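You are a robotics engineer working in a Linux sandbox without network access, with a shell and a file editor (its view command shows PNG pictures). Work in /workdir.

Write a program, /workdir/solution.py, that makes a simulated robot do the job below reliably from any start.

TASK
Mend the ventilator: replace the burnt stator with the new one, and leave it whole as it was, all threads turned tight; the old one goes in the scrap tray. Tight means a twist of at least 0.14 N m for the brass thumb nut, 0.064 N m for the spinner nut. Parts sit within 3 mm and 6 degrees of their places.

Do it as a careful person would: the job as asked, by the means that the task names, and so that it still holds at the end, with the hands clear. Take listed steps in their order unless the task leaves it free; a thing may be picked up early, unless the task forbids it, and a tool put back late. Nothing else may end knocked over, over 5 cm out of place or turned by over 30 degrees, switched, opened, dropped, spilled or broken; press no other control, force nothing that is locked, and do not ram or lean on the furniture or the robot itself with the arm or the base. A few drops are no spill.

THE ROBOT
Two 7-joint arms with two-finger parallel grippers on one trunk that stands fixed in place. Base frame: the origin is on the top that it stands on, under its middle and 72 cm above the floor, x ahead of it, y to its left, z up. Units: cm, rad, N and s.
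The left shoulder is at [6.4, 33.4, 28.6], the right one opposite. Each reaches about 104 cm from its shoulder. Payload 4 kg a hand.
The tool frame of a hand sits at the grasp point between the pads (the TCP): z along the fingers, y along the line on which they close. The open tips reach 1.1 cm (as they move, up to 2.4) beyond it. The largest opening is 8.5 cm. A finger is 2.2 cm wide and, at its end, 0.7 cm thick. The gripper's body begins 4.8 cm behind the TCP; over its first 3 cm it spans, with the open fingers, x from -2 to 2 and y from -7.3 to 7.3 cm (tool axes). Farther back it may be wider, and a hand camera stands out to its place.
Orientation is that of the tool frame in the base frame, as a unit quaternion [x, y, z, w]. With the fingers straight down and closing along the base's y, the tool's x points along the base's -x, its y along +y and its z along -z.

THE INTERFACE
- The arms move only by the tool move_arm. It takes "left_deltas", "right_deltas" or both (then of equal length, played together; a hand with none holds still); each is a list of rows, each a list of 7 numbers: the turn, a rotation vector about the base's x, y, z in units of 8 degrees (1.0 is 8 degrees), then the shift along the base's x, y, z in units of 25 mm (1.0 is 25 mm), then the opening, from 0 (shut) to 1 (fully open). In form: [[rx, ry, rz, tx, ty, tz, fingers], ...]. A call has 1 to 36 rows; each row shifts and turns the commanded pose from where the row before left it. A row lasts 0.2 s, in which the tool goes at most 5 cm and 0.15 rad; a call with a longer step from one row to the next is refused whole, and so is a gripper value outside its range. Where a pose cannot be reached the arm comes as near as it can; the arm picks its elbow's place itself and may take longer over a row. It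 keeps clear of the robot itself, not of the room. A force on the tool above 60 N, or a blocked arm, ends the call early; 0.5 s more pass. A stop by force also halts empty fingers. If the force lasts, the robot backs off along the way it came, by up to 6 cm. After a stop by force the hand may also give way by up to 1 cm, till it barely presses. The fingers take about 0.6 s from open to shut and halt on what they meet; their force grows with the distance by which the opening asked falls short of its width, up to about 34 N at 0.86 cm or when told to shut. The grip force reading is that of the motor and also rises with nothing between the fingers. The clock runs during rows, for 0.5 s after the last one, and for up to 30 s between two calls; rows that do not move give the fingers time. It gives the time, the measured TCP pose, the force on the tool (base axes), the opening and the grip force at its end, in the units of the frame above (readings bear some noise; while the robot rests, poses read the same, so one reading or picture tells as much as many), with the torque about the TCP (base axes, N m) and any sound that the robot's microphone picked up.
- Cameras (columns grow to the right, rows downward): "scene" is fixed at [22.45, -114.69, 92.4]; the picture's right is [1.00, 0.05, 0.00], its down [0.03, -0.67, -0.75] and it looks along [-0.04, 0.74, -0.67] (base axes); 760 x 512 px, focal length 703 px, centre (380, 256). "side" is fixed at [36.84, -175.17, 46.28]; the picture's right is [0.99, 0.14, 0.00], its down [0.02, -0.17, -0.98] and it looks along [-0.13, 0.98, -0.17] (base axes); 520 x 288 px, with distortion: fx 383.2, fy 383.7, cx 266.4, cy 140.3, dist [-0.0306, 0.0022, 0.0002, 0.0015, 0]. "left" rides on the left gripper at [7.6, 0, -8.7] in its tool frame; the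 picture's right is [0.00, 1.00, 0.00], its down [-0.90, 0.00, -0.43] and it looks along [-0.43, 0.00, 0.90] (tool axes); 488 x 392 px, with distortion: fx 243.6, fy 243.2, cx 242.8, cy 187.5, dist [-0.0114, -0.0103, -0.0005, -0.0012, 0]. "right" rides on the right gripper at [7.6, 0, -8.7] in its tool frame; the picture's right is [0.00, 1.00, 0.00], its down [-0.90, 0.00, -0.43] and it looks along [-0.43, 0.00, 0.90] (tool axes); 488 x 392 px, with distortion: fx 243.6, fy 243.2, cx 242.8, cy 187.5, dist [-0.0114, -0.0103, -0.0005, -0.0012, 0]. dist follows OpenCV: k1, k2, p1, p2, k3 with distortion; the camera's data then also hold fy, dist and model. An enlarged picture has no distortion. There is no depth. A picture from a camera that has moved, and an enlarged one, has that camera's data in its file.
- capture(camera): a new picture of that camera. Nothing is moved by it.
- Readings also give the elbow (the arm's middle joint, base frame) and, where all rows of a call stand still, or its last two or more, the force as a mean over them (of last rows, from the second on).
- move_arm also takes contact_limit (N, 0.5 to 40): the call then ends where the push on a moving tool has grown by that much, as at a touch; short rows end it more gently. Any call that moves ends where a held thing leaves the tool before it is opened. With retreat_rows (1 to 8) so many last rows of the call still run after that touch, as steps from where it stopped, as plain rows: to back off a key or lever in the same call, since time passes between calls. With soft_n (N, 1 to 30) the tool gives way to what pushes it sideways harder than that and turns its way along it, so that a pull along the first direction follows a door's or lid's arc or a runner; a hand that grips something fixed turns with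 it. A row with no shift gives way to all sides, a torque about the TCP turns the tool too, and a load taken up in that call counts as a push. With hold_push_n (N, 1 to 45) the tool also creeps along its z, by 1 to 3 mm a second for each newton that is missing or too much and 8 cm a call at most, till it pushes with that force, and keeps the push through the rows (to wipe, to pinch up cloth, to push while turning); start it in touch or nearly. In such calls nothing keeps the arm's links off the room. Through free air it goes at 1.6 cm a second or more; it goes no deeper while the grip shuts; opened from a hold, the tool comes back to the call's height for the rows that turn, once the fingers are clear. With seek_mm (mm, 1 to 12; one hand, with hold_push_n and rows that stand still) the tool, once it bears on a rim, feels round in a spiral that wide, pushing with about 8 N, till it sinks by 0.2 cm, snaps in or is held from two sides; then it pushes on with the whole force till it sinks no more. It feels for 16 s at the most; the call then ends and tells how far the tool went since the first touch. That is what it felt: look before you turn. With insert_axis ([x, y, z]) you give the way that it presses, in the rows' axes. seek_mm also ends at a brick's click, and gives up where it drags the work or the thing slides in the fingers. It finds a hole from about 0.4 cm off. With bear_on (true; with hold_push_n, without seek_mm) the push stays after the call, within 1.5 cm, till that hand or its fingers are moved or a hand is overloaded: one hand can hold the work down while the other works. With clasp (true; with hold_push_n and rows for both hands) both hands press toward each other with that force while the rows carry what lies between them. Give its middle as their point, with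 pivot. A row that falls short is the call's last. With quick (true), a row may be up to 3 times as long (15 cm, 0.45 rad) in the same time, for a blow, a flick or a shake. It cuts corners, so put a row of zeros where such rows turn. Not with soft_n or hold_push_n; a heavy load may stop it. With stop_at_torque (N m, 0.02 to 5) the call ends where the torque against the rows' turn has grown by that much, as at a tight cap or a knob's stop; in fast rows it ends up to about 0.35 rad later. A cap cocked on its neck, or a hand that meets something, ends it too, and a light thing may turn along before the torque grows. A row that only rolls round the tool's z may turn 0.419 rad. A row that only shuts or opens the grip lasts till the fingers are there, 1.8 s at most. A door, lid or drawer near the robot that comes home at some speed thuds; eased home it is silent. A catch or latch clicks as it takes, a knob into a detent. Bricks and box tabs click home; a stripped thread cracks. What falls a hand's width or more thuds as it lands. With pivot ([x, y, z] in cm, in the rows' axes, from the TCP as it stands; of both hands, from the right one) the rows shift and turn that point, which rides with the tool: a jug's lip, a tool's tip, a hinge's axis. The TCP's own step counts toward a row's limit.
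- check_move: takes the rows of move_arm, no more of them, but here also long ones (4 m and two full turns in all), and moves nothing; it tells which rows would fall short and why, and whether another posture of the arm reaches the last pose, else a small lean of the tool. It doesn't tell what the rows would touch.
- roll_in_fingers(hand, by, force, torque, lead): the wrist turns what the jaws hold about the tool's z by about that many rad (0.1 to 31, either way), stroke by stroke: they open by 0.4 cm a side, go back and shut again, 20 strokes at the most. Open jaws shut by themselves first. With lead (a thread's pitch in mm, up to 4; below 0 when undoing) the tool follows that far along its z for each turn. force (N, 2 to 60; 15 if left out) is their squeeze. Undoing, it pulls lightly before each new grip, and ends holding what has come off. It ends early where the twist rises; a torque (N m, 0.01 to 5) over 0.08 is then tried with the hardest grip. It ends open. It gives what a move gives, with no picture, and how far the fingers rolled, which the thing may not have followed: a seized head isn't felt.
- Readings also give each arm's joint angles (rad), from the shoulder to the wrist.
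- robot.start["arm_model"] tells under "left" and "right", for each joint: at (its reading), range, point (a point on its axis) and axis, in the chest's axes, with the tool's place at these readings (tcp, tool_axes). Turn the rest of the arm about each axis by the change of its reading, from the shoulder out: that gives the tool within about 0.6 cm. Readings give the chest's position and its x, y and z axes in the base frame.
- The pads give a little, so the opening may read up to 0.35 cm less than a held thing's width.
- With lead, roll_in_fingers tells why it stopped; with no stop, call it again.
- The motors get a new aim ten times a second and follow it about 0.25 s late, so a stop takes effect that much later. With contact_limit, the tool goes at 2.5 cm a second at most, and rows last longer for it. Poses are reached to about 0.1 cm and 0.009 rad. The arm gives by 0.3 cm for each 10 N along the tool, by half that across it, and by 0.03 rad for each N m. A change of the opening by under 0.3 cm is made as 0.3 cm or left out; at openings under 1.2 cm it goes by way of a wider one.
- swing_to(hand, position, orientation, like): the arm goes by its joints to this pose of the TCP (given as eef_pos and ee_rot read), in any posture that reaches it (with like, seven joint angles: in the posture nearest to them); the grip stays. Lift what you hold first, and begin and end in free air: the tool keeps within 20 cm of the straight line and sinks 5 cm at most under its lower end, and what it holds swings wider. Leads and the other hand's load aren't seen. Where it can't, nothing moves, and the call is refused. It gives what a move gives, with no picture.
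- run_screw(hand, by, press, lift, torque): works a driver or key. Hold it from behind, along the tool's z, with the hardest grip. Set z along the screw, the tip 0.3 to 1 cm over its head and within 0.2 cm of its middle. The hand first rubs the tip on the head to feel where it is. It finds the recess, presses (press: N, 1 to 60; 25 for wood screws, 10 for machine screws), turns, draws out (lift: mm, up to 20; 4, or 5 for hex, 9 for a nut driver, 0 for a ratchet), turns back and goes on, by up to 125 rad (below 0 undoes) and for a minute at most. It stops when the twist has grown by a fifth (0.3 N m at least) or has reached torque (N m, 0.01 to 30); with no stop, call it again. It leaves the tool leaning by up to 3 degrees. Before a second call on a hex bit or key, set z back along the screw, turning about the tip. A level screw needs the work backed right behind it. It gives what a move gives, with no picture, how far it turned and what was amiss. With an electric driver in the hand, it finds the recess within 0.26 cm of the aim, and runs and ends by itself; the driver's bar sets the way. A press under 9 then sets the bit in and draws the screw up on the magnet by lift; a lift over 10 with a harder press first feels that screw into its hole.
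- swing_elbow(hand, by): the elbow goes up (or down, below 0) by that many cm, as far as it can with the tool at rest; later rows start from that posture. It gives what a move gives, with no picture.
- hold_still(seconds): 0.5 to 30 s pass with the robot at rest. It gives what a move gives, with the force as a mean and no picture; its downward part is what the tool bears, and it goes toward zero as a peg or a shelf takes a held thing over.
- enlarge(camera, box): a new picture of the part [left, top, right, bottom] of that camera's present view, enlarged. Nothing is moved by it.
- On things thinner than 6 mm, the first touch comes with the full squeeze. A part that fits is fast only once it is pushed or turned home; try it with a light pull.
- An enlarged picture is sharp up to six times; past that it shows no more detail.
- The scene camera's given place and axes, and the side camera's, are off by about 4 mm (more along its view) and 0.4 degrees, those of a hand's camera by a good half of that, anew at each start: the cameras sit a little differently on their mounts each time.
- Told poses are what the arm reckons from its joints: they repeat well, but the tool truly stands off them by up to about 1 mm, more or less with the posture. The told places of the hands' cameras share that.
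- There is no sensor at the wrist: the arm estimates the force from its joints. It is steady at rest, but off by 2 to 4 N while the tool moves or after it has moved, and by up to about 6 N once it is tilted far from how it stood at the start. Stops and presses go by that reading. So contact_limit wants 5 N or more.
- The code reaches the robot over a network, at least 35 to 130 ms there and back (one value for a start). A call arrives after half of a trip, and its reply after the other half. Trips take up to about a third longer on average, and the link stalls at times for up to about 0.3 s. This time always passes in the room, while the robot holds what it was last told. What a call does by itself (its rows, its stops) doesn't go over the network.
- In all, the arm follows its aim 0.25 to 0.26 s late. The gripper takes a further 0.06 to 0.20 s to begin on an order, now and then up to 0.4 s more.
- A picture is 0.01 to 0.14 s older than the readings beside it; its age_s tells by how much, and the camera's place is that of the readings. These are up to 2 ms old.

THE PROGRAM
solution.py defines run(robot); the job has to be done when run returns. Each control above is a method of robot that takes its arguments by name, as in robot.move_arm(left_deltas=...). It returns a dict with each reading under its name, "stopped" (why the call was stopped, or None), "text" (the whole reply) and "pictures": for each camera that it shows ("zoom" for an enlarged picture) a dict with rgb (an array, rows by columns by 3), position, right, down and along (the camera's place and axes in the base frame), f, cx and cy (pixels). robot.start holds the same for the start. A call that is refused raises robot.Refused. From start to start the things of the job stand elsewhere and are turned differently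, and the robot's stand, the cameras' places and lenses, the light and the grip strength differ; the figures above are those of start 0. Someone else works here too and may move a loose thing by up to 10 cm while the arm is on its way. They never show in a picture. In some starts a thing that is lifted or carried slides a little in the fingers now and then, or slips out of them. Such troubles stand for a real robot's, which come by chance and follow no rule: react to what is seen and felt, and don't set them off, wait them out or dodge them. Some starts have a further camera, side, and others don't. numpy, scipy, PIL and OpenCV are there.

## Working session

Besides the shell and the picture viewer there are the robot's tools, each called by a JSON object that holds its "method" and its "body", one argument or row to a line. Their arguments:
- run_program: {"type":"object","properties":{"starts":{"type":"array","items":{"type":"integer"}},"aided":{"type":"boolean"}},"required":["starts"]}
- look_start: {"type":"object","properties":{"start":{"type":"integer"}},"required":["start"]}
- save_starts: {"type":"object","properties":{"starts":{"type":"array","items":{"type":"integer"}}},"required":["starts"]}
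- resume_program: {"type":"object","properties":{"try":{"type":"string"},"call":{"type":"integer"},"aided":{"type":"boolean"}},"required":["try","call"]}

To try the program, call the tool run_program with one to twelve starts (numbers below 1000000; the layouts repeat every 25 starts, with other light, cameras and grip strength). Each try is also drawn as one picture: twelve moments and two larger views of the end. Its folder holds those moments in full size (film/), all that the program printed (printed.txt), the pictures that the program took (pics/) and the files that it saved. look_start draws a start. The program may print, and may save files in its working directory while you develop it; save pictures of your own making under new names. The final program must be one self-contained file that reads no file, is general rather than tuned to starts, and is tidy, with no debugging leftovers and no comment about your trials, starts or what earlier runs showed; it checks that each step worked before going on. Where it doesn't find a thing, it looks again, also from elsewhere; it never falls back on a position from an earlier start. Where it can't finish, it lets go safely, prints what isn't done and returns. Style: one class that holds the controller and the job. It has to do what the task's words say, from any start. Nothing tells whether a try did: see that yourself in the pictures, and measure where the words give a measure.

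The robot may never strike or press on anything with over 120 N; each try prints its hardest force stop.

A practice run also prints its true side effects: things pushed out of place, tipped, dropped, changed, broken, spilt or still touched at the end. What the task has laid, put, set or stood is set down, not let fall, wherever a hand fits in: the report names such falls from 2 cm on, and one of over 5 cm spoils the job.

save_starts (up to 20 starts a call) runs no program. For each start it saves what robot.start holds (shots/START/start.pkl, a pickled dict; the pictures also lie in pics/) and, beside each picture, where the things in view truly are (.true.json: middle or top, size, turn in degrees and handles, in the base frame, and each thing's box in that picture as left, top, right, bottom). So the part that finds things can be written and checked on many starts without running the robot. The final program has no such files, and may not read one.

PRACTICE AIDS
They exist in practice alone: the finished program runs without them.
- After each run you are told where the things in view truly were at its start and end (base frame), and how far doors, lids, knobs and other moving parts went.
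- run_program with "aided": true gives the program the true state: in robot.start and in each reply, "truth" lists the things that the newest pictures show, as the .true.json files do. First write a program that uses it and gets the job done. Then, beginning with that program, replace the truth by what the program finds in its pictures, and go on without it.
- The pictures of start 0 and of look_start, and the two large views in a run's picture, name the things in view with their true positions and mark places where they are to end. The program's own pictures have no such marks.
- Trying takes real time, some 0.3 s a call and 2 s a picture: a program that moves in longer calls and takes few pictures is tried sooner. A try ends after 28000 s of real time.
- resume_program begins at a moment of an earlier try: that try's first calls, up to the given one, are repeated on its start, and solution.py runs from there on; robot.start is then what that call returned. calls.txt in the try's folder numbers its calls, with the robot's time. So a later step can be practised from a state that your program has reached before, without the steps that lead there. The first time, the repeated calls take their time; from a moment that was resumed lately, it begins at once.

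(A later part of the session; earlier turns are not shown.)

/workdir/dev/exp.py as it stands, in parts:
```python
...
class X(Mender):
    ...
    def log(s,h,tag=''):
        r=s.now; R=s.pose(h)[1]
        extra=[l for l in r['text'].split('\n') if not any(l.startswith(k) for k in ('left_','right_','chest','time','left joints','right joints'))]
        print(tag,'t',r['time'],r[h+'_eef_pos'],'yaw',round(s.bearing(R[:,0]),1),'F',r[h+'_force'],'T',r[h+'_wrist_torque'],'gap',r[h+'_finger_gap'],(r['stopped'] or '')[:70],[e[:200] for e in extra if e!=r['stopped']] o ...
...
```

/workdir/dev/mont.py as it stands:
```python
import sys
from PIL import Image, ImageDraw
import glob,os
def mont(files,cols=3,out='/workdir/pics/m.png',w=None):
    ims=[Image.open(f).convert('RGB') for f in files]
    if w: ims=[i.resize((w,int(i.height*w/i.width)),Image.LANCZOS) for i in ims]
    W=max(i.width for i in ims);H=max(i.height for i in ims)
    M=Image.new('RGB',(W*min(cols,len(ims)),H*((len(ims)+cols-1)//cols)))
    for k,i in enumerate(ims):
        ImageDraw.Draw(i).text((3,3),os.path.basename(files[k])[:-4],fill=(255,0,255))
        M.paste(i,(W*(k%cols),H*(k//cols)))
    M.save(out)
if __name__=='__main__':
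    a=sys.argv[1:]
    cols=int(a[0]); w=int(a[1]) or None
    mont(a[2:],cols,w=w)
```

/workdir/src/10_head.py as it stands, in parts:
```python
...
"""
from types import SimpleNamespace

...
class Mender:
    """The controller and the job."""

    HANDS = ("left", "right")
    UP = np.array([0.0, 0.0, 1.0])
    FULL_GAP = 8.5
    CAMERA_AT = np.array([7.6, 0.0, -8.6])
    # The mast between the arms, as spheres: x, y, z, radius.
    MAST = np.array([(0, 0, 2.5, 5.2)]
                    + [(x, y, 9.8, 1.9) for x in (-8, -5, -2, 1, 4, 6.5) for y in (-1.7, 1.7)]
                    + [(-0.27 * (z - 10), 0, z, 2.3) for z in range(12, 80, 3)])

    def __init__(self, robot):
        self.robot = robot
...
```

```bash
cd /workdir && head -n 48 runs/019_start8/printed.txt | grep -v '^right_\|^chest\|^left_e\|joint' | sed 's/brass thu \[24.0, -2.1, 0.9\] y-178.0 t0 |//' | cut -c1-330; python3 dev/mont.py 4 488 runs/019_start8/film/*.png
```

```text
roll t 935.5 [17.18, -12.91, 10.58] yaw -85.5 F [0.2, -0.9, -0.5] T [0.07, -0.09, -0.24] gap 3.24  ['fingers rolled: 1.501', 'strokes: 2']
     rear moto [14.2, -10.0, 5.0] y90.0 t0 |  brass thu [17.2, -12.9, 8.3] y-125.0 t0
roll t 945.8 [17.14, -12.97, 10.55] yaw -85.9 F [-1.2, -1.8, 0.8] T [0.3, -0.3, -0.09] gap 3.36  ['fingers rolled: 1.501', 'strokes: 2']
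     rear moto [14.2, -10.0, 5.0] y89.0 t0 |  brass thu [17.1, -13.0, 8.3] y173.0 t0
roll t 959.9 [17.15, -13.01, 10.55] yaw -6.3 F [-0.2, -2.7, 1.0] T [0.14, -0.34, -0.28] gap 3.29 the twist at the wrist rose to the torque asked for ['fingers rolled: 0.035', 'strokes: 2', 'stopped: the twist at the wrist rose to the torque asked for']
     rear moto [14.2, -10.0, 5.0] y90.0 t0 |  brass thu [17.1, -13.0, 8.3] y175.0 t0
time: 959.9
left_force: [-0.2, -2.7, 1.0]
left_mean force: [-0.15, -2.16, 1.0]
left_wrist_torque: [0.14, -0.34, -0.28]
left_finger_gap: 3.29
left_grip_force: 0.1
fingers rolled: 0.035
strokes: 2
stopped: the twist at the wrist rose to the torque asked for
roll t 972.7 [17.02, -13.0, 10.56] yaw -7.6 F [1.5, -1.8, -1.0] T [0.12, 0.22, -0.27] gap 3.29 the twist at the wrist rose to the torque asked for ['fingers rolled: 0.035', 'strokes: 2', 'stopped: the twist at the wrist rose to the torque asked for']
     rear moto [14.2, -10.0, 5.0] y90.0 t0 |  brass thu [17.1, -12.9, 8.3] y175.0 t0
roll t 986.5 [17.15, -12.94, 10.58] yaw -25.8 F [0.5, -1.1, 0.6] T [0.18, 0.06, -0.06] gap 3.36 the twist at the wrist rose to the torque asked for ['fingers rolled: 0.384', 'strokes: 2', 'stopped: the twist at the wrist rose to the torque asked for']
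     rear moto [14.2, -10.0, 5.0] y90.0 t0 |  brass thu [17.1, -12.9, 8.3] y174.0 t0
hold t 990.2 [17.16, -12.95, 10.55] yaw -20.0 F [0.0, -2.2, 0.8] T [0.27, -0.1, -0.12] gap 2.12  
twist t 991.0 [17.15, -12.98, 10.55] yaw -23.5 F [0.4, -1.0, 1.1] T [0.09, 0.08, 0.2] gap 2.12  
     rear moto [14.2, -10.0, 5.0] y89.0 t0 |  brass thu [17.1, -13.0, 8.3] y173.0 t0
twist t 991.9 [17.13, -12.97, 10.55] yaw -27.7 F [1.5, -1.0, 0.5] T [-0.15, 0.06, 0.3] gap 2.16  
     rear moto [14.2, -10.0, 5.0] y89.0 t0 |  brass thu [17.1, -13.0, 8.3] y173.0 t0
twist t 992.7 [17.1, -12.96, 10.55] yaw -31.6 F [0.8, -1.4, 0.1] T [0.09, 0.19, 0.3] gap 2.21  
     rear moto [14.2, -10.0, 5.0] y89.0 t0 |  brass thu [17.1, -13.0, 8.3] y173.0 t0
twist t 993.5 [17.07, -12.93, 10.53] yaw -35.9 F [-0.3, -1.6, 0.6] T [0.12, -0.07, 0.25] gap 2.21  
     rear moto [14.2, -10.0, 5.0] y89.0 t0 |  brass thu [17.1, -13.0, 8.3] y173.0 t0
twist t 994.3 [17.09, -12.94, 10.53] yaw -39.7 F [0.8, -1.7, -0.5] T [0.15, 0.04, 0.18] gap 2.21  
     rear moto [14.2, -10.0, 5.0] y89.0 t0 |  brass thu [17.1, -13.0, 8.3] y173.0 t0
twist t 995.1 [17.09, -12.95, 10.53] yaw -43.8 F [-0.8, -1.8, -0.7] T [0.09, -0.25, 0.08] gap 2.16  
     rear moto [14.2, -10.0, 5.0] y89.0 t0 |  brass thu [17.1, -13.0, 8.3] y173.0 t0
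twist t 995.9 [17.06, -12.92, 10.53] yaw -47.8 F [0.9, -0.9, -0.4] T [0.02, 0.0, 0.06] gap 2.16  
```

View /workdir/pics/m.png

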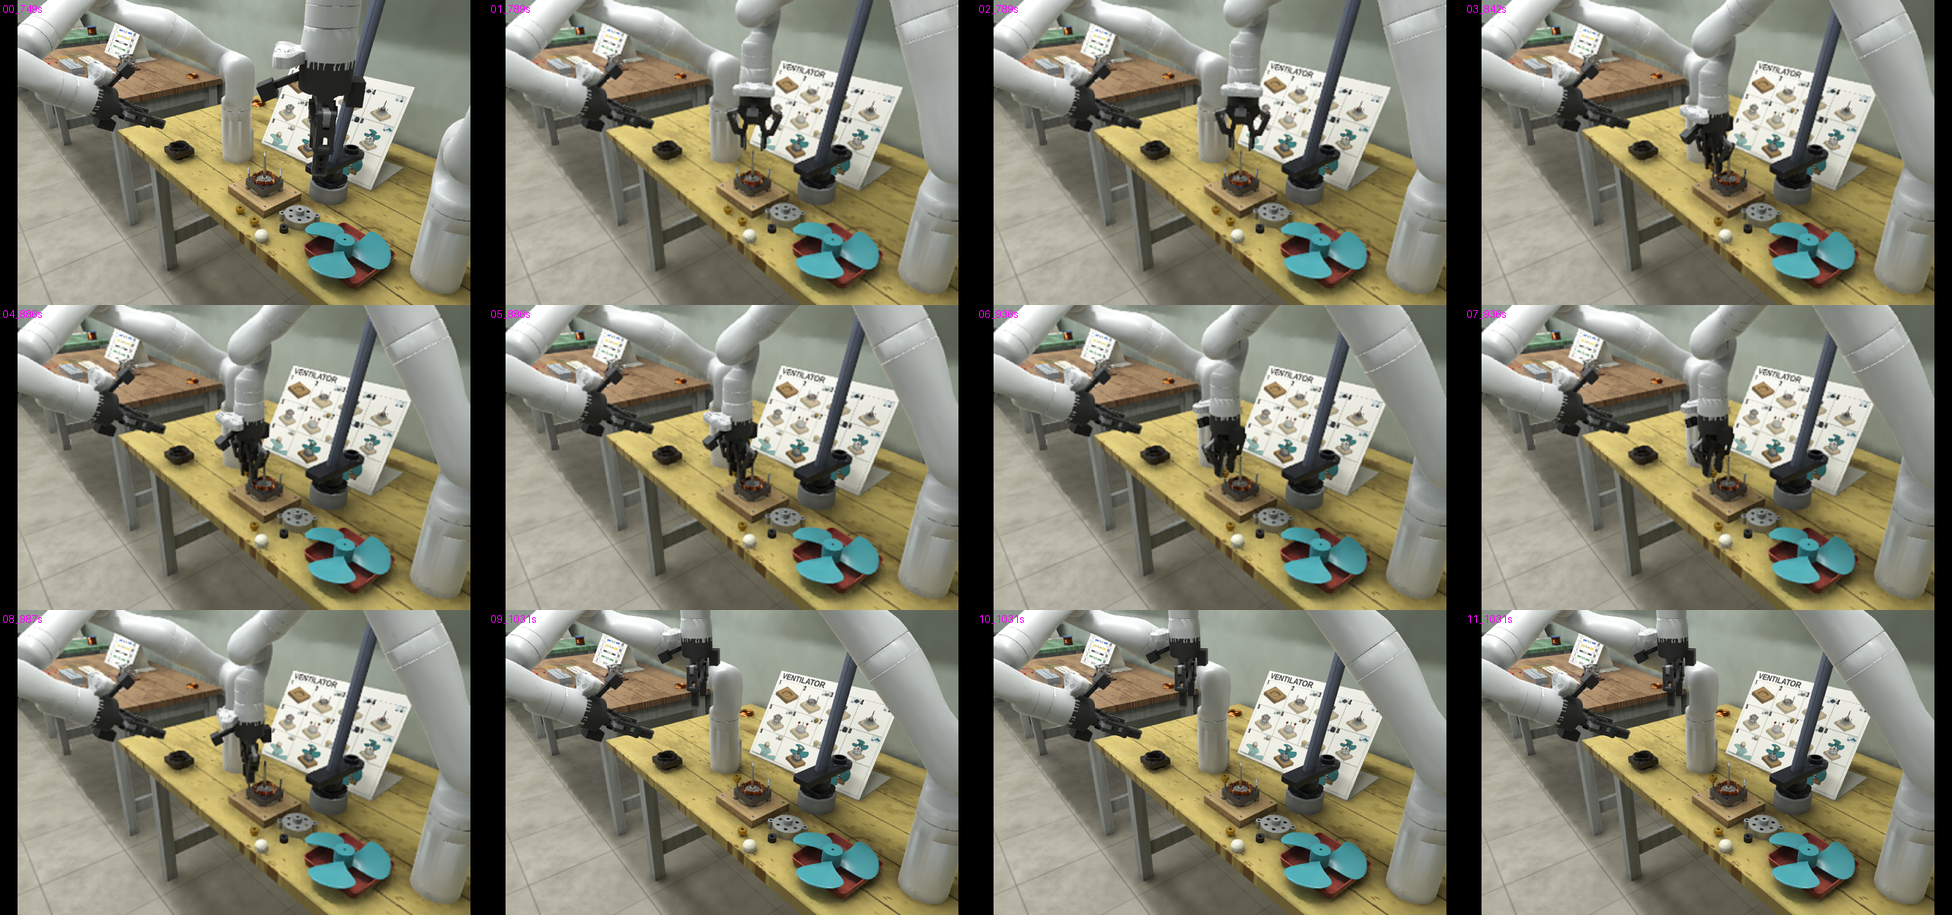

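```bash
cd /workdir && cat > dev/off.py <<'EOF'
"offline access to the program's class"
import glob,json,pickle,types,numpy as np,cv2,sys,os
from PIL import Image
src=''.join(open(f).read() for f in sorted(glob.glob('/workdir/src/*.py')))
mod=types.ModuleType('sol'); exec(compile(src,'sol','exec'),mod.__dict__); Mender=mod.Mender
class Bot:
    class Refused(Exception): pass
    def __init__(s,k): s.start=pickle.load(open('/workdir/shots/%d/start.pkl'%k,'rb'))
def load(f):
    p=json.load(open(f[:-4]+'.json')); p={k:(np.array(v) if isinstance(v,list) else v) for k,v in p.items()}; p['rgb']=np.array(Image.open(f).convert('RGB')); return p
def truth(k):
    out={}
    for f in glob.glob('/workdir/shots/%d/pics/*.true.json'%k):
        for t in json.load(open(f))['things']: out[t['name']]=t
    return out
def show(ims,cols=3,out='/workdir/pics/m.png'):
    ims=[np.repeat(i[...,None],3,2) if i.ndim==2 else i for i in ims]
    H=max(i.shape[0] for i in ims);W=max(i.shape[1] for i in ims)
    M=np.zeros((H*((len(ims)+cols-1)//cols),W*min(cols,len(ims)),3),np.uint8)
    for k,i in enumerate(ims): M[H*(k//cols):H*(k//cols)+i.shape[0],W*(k%cols):W*(k%cols)+i.shape[1]]=i
    cv2.imwrite(out,M[...,::-1])
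EOF
cat > /tmp/t1.py <<'EOF'
import sys; sys.path.insert(0,'/workdir/dev')
from off import *
ims=[]
for k in (0,3,9,4,2,17):
    m=Mender(Bot(k)); fs=[f for f in sorted(glob.glob('/workdir/runs/015_start%d/pics/*.png'%k)) if '000_' not in f or 'scene' in f]
    for f in fs[:1]+fs[1:5:1]:
        p=load(f); a=np.log(cv2.GaussianBlur(p['rgb'].astype(np.float32),(0,0),1)+8); u=a[...,0]-a[...,1]; v=a[...,1]-a[...,2]
        sel=(v>0.45)&(u>-0.15)&(u<0.4)
        print(k,os.path.basename(f),'table u,v',np.percentile(u[sel],[5,50,95]).round(2),np.percentile(v[sel],[5,50,95]).round(2),'G',np.percentile(p['rgb'][...,1][sel],[5,50,95]))
    ims+= [cv2.resize(load(f)['rgb'],(390,313),interpolation=cv2.INTER_AREA) for f in (fs[:2]+fs[-4:-1])]
show(ims,5)
EOF
python3 /tmp/t1.py
```

```text
0 000_scene.png table u,v [0.16 0.17 0.21] [0.51 0.59 0.64] G [ 89. 144. 168.]
0 005_right.png table u,v [0.1  0.12 0.15] [0.48 0.58 0.64] G [104. 157. 190.]
0 007_right.png table u,v [0.1  0.12 0.15] [0.48 0.58 0.64] G [ 94. 141. 172.]
0 011_left.png table u,v [0.18 0.2  0.23] [0.48 0.61 0.65] G [ 83. 127. 163.]
0 013_left.png table u,v [0.18 0.19 0.23] [0.47 0.57 0.64] G [ 75. 129. 160.]
3 000_scene.png table u,v [0.08 0.09 0.12] [0.46 0.51 0.55] G [ 88. 136. 152.]
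3 007_left.png table u,v [0.12 0.13 0.16] [0.54 0.6  0.64] G [ 60. 105. 143.]
3 009_left.png table u,v [0.12 0.13 0.16] [0.5  0.59 0.63] G [ 63. 112. 159.]
3 014_right.png table u,v [0.1  0.11 0.13] [0.49 0.52 0.55] G [ 96. 152. 174.]
3 016_right.png table u,v [0.1  0.11 0.14] [0.48 0.52 0.56] G [ 85. 135. 157.]
9 000_scene.png table u,v [0.12 0.13 0.24] [0.46 0.51 0.56] G [ 59. 143. 186.]
9 004_right.png table u,v [0.13 0.14 0.17] [0.47 0.54 0.6 ] G [ 96. 138. 161.]
9 010_left.png table u,v [0.11 0.13 0.16] [0.46 0.54 0.58] G [ 98. 143. 187.]
9 012_left.png table u,v [0.11 0.13 0.16] [0.46 0.53 0.58] G [ 84. 156. 196.]
9 015_left.png table u,v [0.12 0.13 0.15] [0.46 0.54 0.58] G [ 70. 140. 170.]
4 000_scene.png table u,v [0.15 0.17 0.19] [0.48 0.54 0.57] G [ 80. 126. 162.]
4 004_right.png table u,v [0.16 0.17 0.2 ] [0.54 0.58 0.62] G [ 85. 122. 143.]
4 010_left.png table u,v [0.14 0.15 0.18] [0.52 0.57 0.6 ] G [ 80. 132. 165.]
4 012_left.png table u,v [0.14 0.15 0.18] [0.52 0.56 0.6 ] G [ 79. 144. 173.]
4 015_left.png table u,v [0.14 0.15 0.18] [0.51 0.56 0.6 ] G [ 73. 133. 173.]
2 000_scene.png table u,v [0.09 0.1  0.13] [0.48 0.52 0.56] G [130. 193. 226.]
2 007_right.png table u,v [0.13 0.14 0.17] [0.46 0.54 0.59] G [123. 168. 206.]
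2 009_right.png table u,v [0.13 0.14 0.17] [0.46 0.53 0.59] G [118. 163. 213.]
2 014_left.png table u,v [0.13 0.15 0.17] [0.47 0.54 0.58] G [ 90. 135. 168.]
2 016_left.png table u,v [0.13 0.15 0.18] [0.46 0.52 0.57] G [ 92. 134. 187.]
17 000_scene.png table u,v [0.1  0.11 0.14] [0.5  0.53 0.57] G [104. 165. 187.]
17 005_right.png table u,v [0.16 0.17 0.21] [0.47 0.55 0.61] G [ 88. 129. 153.]
17 010_left.png table u,v [0.1  0.11 0.14] [0.46 0.54 0.58] G [100. 151. 189.]
```

View /workdir/pics/m.png

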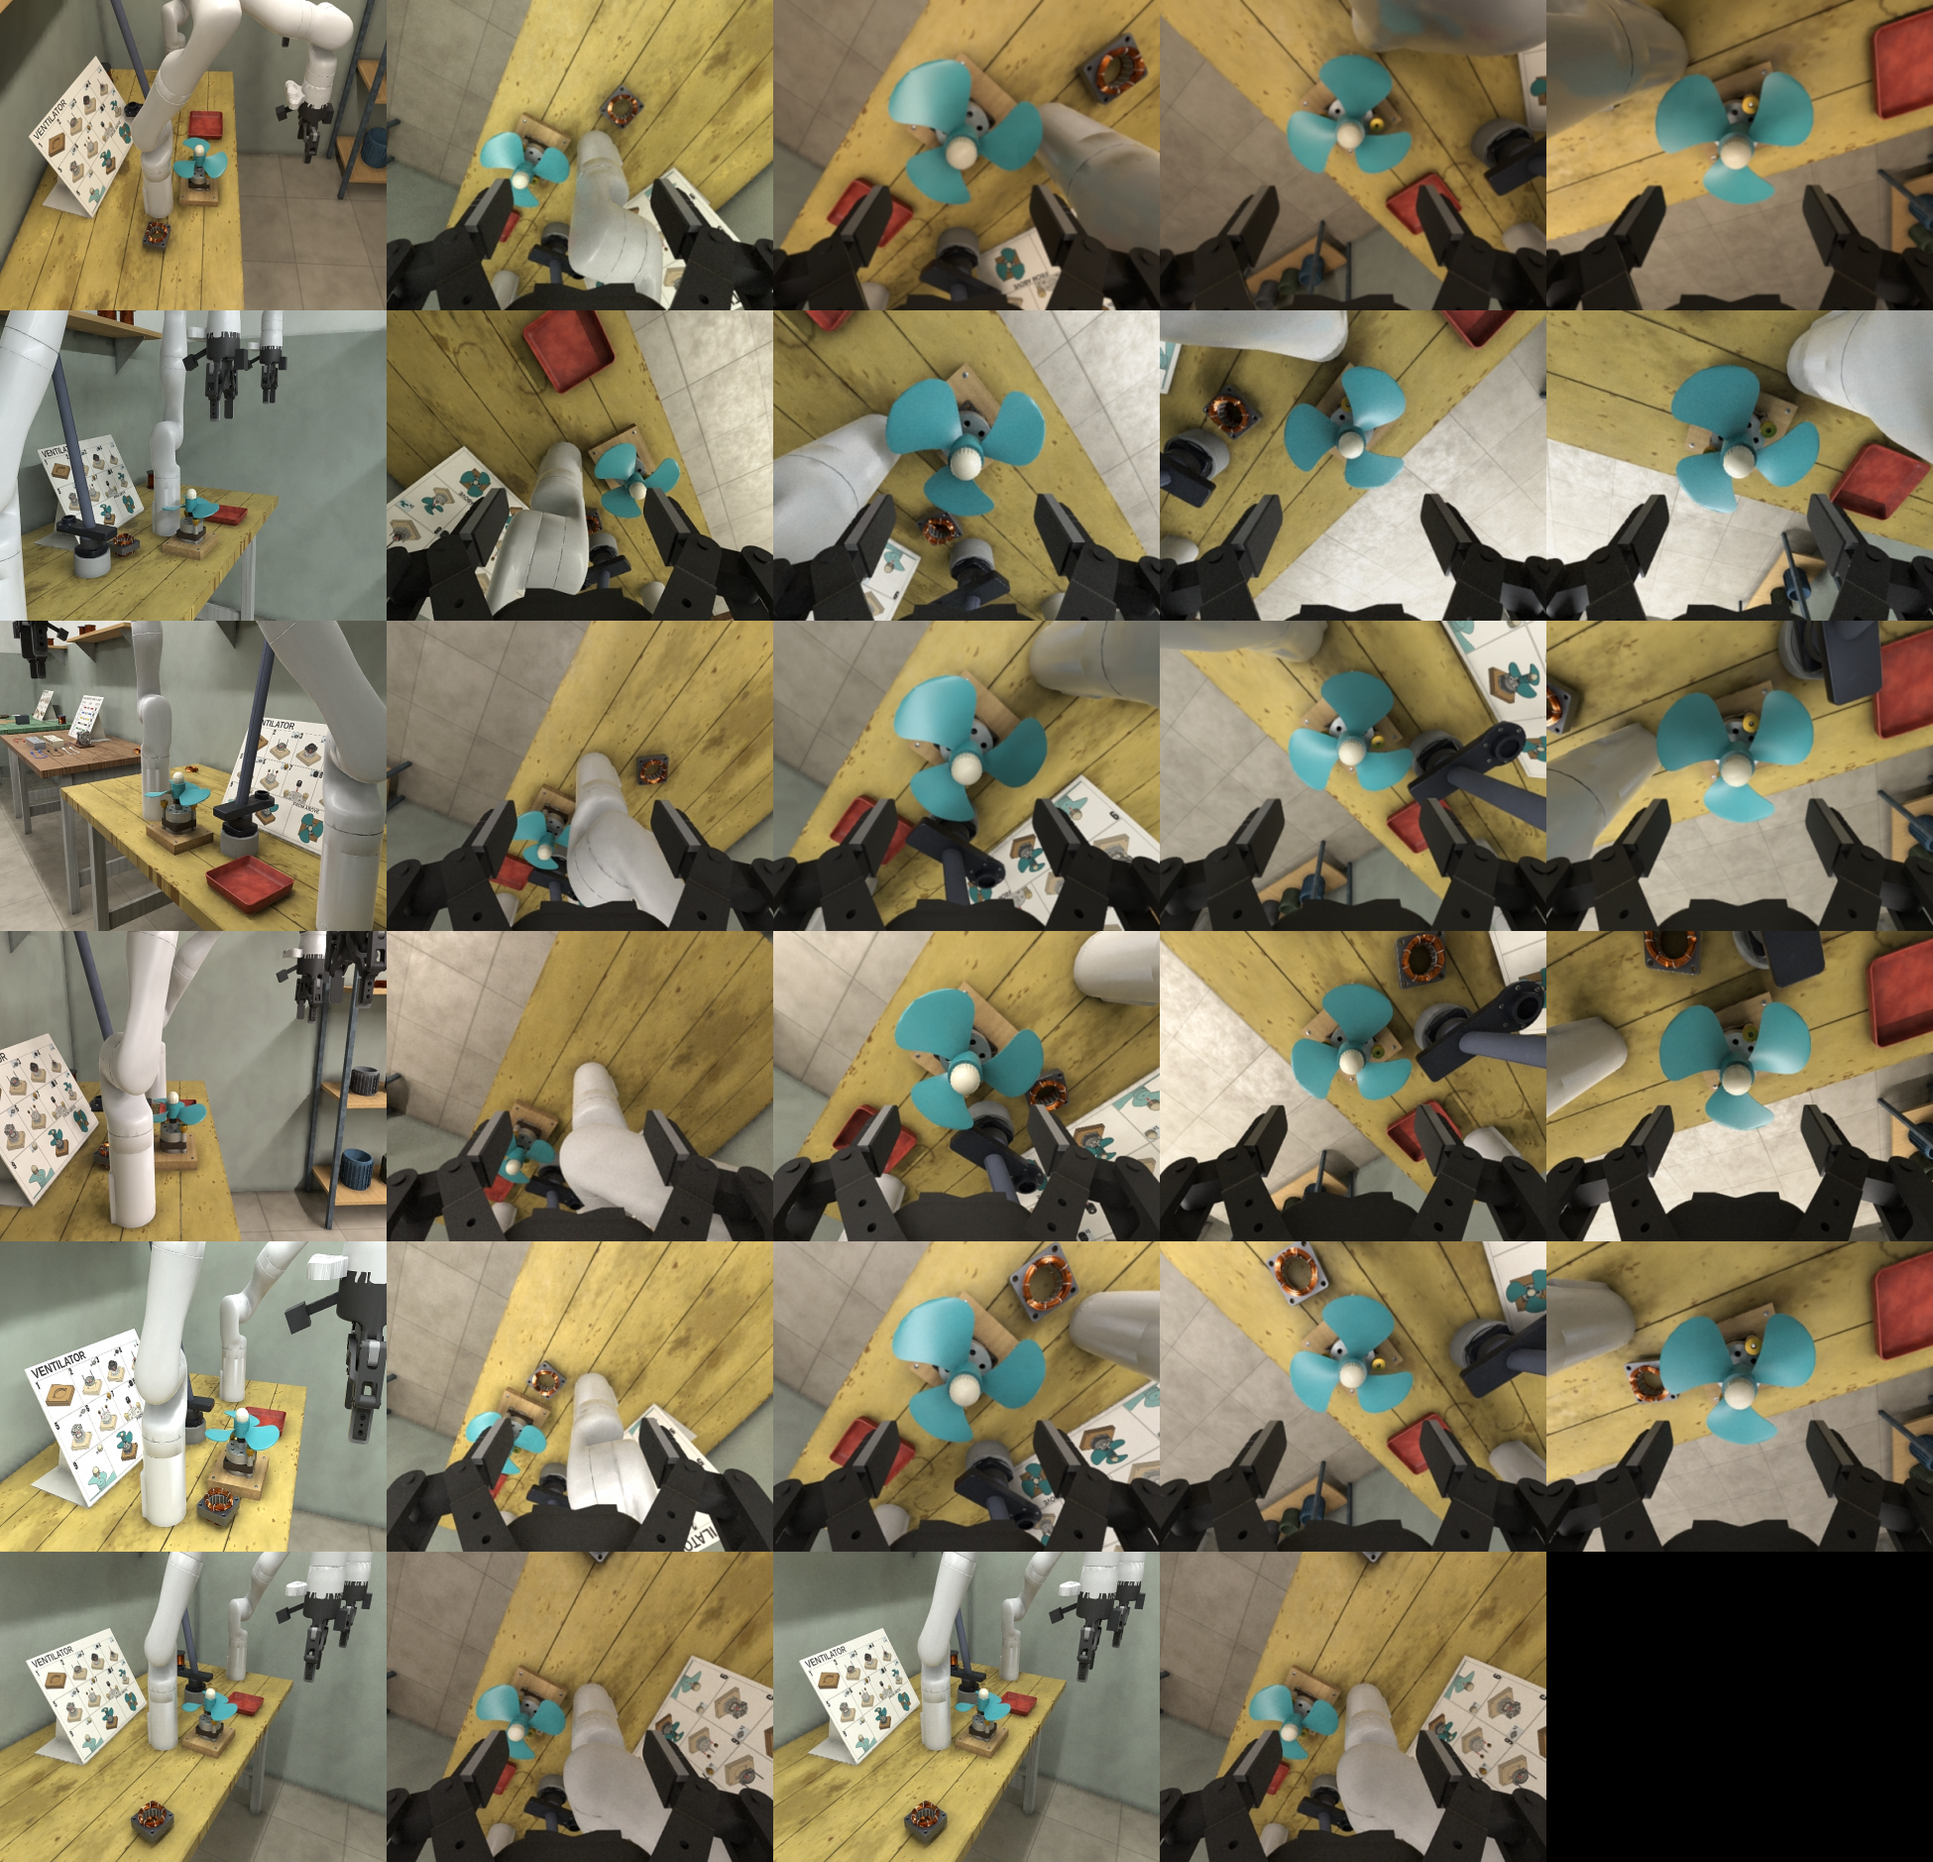

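```bash
cd /workdir && cat > src/40_see.py <<'EOF'
    # ------------------------------------------------------------------ pictures

    def view(self, picture, hand=None, mount=None):
        """A picture with its camera, corrected for how a hand's camera sits on its mount."""
        axes = Rotation.from_matrix(np.stack([picture["right"], picture["down"], picture["along"]], 1)).as_matrix()
        if mount is None:
            mount = self.arm[hand].mount if hand else np.zeros(6)
        return SimpleNamespace(
            picture=picture, hand=hand, rgb=picture["rgb"], eye=picture["position"] + axes @ mount[:3],
            axes=axes @ Rotation.from_rotvec(mount[3:], degrees=True).as_matrix(),
            f=np.array([picture["f"], picture.get("fy", picture["f"])]),
            centre=np.array([picture["cx"], picture["cy"]]) - 0.5, dist=picture.get("dist"))

    @staticmethod
    def distort(view, flat):
        if view.dist is None:
            return flat
        k1, k2, p1, p2, k3 = view.dist
        x, y = np.moveaxis(np.clip(flat, -1.5, 1.5), -1, 0)
        r2 = x * x + y * y
        scale = 1 + r2 * (k1 + r2 * (k2 + r2 * k3))
        return np.stack([x * scale + 2 * p1 * x * y + p2 * (r2 + 2 * x * x),
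                         y * scale + 2 * p2 * x * y + p1 * (r2 + 2 * y * y)], -1)

    @classmethod
    def project(cls, view, points):
        local = (np.asarray(points, float) - view.eye) @ view.axes
        return view.centre + view.f * cls.distort(view, local[..., :2] / np.maximum(local[..., 2:], 1e-3))

    @classmethod
    def land(cls, view, pixels, height):
        """Where the rays through these pixels meet the level plane at a height."""
        flat = seen = (pixels - view.centre) / view.f
        for _ in range(5):
            flat = flat + seen - cls.distort(view, flat)
        rays = np.concatenate([flat, np.ones_like(flat[..., :1])], -1) @ view.axes.T
        return view.eye + rays * (height - view.eye[2]) / rays[..., 2:]

    @staticmethod
    def sample(image, pixels):
        """Values of an image at a two-dimensional array of pixels; zero outside it."""
        pixels = np.clip(pixels, -9, 9999).astype(np.float32)
        return cv2.remap(image, pixels[..., 0], pixels[..., 1], cv2.INTER_LINEAR)

    @staticmethod
    def grid(low, high, step, height=0.0):
        x, y = np.meshgrid(*(np.arange(a, b, step) for a, b in zip(low[:2], high[:2])), indexing="ij")
        return np.stack([x, y, np.full_like(x, height, dtype=float)], -1)

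    def snap(self, camera):
        picture = self.robot.capture(camera=camera)["pictures"][camera]
        return self.view(picture, camera if camera in self.HANDS else None)

    @staticmethod
    def tints(view):
        """Per pixel: log ratios red over green and green over blue, and log brightness."""
        light = np.log(cv2.GaussianBlur(view.rgb.astype(np.float32), (0, 0), 1.0) + 8)
        return light[..., 0] - light[..., 1], light[..., 1] - light[..., 2], light.mean(2)

    def bench_mask(self, view):
        """The pixels that show the bare, yellow bench."""
        red, yellow, _ = self.tints(view)
        likely = (yellow > 0.38) & (red > -0.02) & (red < 0.32)
        if likely.mean() < 0.02:
            return np.zeros(red.shape, np.float32)
        near = (np.abs(red - np.median(red[likely])) < 0.065) & (np.abs(yellow - np.median(yellow[likely])) < 0.17)
        return ndimage.binary_opening(ndimage.binary_closing(near, iterations=2), iterations=2).astype(np.float32)

    def calibrate(self, hand, views):
        """Find the camera's true seat on the hand: all its pictures must agree on the bench's grain."""
        step = 0.14
        ground = self.grid(self.BENCH_LOW, self.BENCH_HIGH, step)
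        plans, matches = [], []
        for view in views:
            pixels, light = self.project(view, ground), self.tints(view)[2]
            bare = self.sample(self.bench_mask(view), pixels) > 0.99
            flat = self.sample(light, pixels)
            grain = np.clip(128 + 600 * (flat - cv2.GaussianBlur(flat, (0, 0), 5)), 0, 255).astype(np.uint8)
            close = np.linalg.norm(ground - view.eye, axis=2) < 1.5 * view.eye[2]
            plans.append((view, grain, ndimage.binary_erosion(bare & close, iterations=12)))
        for (one, grain, bare), (two, other_grain, other_bare) in combinations(plans, 2):
            marks = cv2.goodFeaturesToTrack(grain, 120, 0.03, 10, mask=(bare & other_bare).astype(np.uint8), blockSize=9)
            if marks is None:
                continue
            moved, _, _ = cv2.calcOpticalFlowPyrLK(grain, other_grain, marks, None, winSize=(19, 19), maxLevel=1)
            back, _, _ = cv2.calcOpticalFlowPyrLK(other_grain, grain, moved, None, winSize=(19, 19), maxLevel=1)
            good = np.linalg.norm(back - marks, axis=2)[:, 0] < 0.4
            spots = [ground[0, 0] + np.c_[found[good, 0, ::-1] * step, np.zeros(good.sum())] for found in (marks, moved)]
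            matches.append([(view.picture, self.project(view, spot)) for view, spot in zip((one, two), spots)])

        def misfit(mount):
            ends = [[self.land(self.view(picture, mount=mount), pixels, 0.0) for picture, pixels in pair] for pair in matches]
            return np.concatenate([((a - b)[:, :2] / 0.05).ravel() for a, b in ends] + [mount / 0.3])

        mount = self.arm[hand].mount
        for scale in (6.0, 1.0):
            mount = least_squares(misfit, mount, loss="cauchy", f_scale=scale).x
        self.arm[hand].mount = mount
        self.debug = misfit(mount), misfit(np.zeros(6)), plans
        return int((np.abs(misfit(mount)[:-6]) < 2).sum() / 2)

EOF
sed -i 's/^from types import SimpleNamespace/from itertools import combinations\nfrom types import SimpleNamespace/; s/^    FULL_GAP = 8.5/    FULL_GAP = 8.5\n    BENCH_LOW, BENCH_HIGH = np.array([-30.0, -85.0]), np.array([45.0, 85.0])/' src/10_head.py
cat > /tmp/t2.py <<'EOF'
import sys,time; sys.path.insert(0,'/workdir/dev')
from off import *
np.set_printoptions(precision=2,suppress=True,linewidth=200)
ims=[]
for k in (0,3,9,4,2):
    m=Mender(Bot(k)); h='right' if k==3 else 'left'
    fs=[f for f in sorted(glob.glob('/workdir/runs/015_start%d/pics/*_%s.png'%(k,h))) if '000_' not in f]
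    for sub in (fs,fs[::2],fs[1::2]):
        m.arm[h].mount=np.zeros(6)
        vs=[m.view(load(f),h) for f in sub]; t=time.time()
        n=m.calibrate(h,vs); a,b,pl=m.debug
        print(k,len(sub),n,len(a)//2,m.arm[h].mount,'med %.3f -> %.3f'%(np.median(abs(b))*.05,np.median(abs(a))*.05),'%.1fs'%(time.time()-t))
        if sub is fs and k in (0,9): ims+=[cv2.resize(np.where(p[2],p[1],p[1]//3)[:,200:900],None,fx=.7,fy=.7,interpolation=cv2.INTER_AREA) for p in pl[:4]]
show(ims,4)
EOF
python3 /tmp/t2.py
```

```text
0 6 189 212 [ 0.25 -0.23  0.17  0.17  0.33  0.09] med 0.467 -> 0.034 1.4s
0 3 21 27 [ 0.47 -0.25  0.04  0.14  0.03  0.08] med 0.463 -> 0.021 0.4s
0 3 54 59 [ 0.43 -0.38  0.45  0.01 -0.    0.49] med 0.468 -> 0.021 0.4s
3 6 285 319 [-0.04 -0.16  0.52  0.23  0.14  0.33] med 0.296 -> 0.027 1.2s
3 3 34 38 [-0.1   0.01  0.43  0.49  0.29  0.18] med 0.558 -> 0.021 0.4s
3 3 114 127 [-0.05 -0.14  0.46  0.23  0.18  0.21] med 0.207 -> 0.020 0.5s
9 6 148 165 [0.12 0.05 0.07 0.04 0.08 0.12] med 0.190 -> 0.020 1.9s
9 3 18 21 [ 0.06  0.01 -0.12 -0.09  0.18 -0.  ] med 0.263 -> 0.013 0.4s
9 3 38 43 [0.12 0.09 0.13 0.1  0.08 0.19] med 0.199 -> 0.014 0.5s
4 6 241 275 [ 0.26  0.23 -0.75 -0.05 -0.16  0.29] med 0.221 -> 0.024 1.8s
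4 3 32 37 [ 0.2   0.27 -0.76  0.01 -0.01  0.04] med 0.374 -> 0.019 0.4s
4 3 59 65 [ 0.23  0.22 -0.8  -0.08 -0.14  0.36] med 0.248 -> 0.013 0.4s
2 6 224 242 [ 0.08 -0.05 -0.1  -0.08 -0.06  0.06] med 0.052 -> 0.027 1.2s
2 3 29 35 [ 0.04 -0.02 -0.13 -0.   -0.06  0.14] med 0.054 -> 0.024 0.4s
2 3 59 65 [ 0.14  0.04 -0.28 -0.02 -0.14  0.13] med 0.055 -> 0.016 0.4s
```

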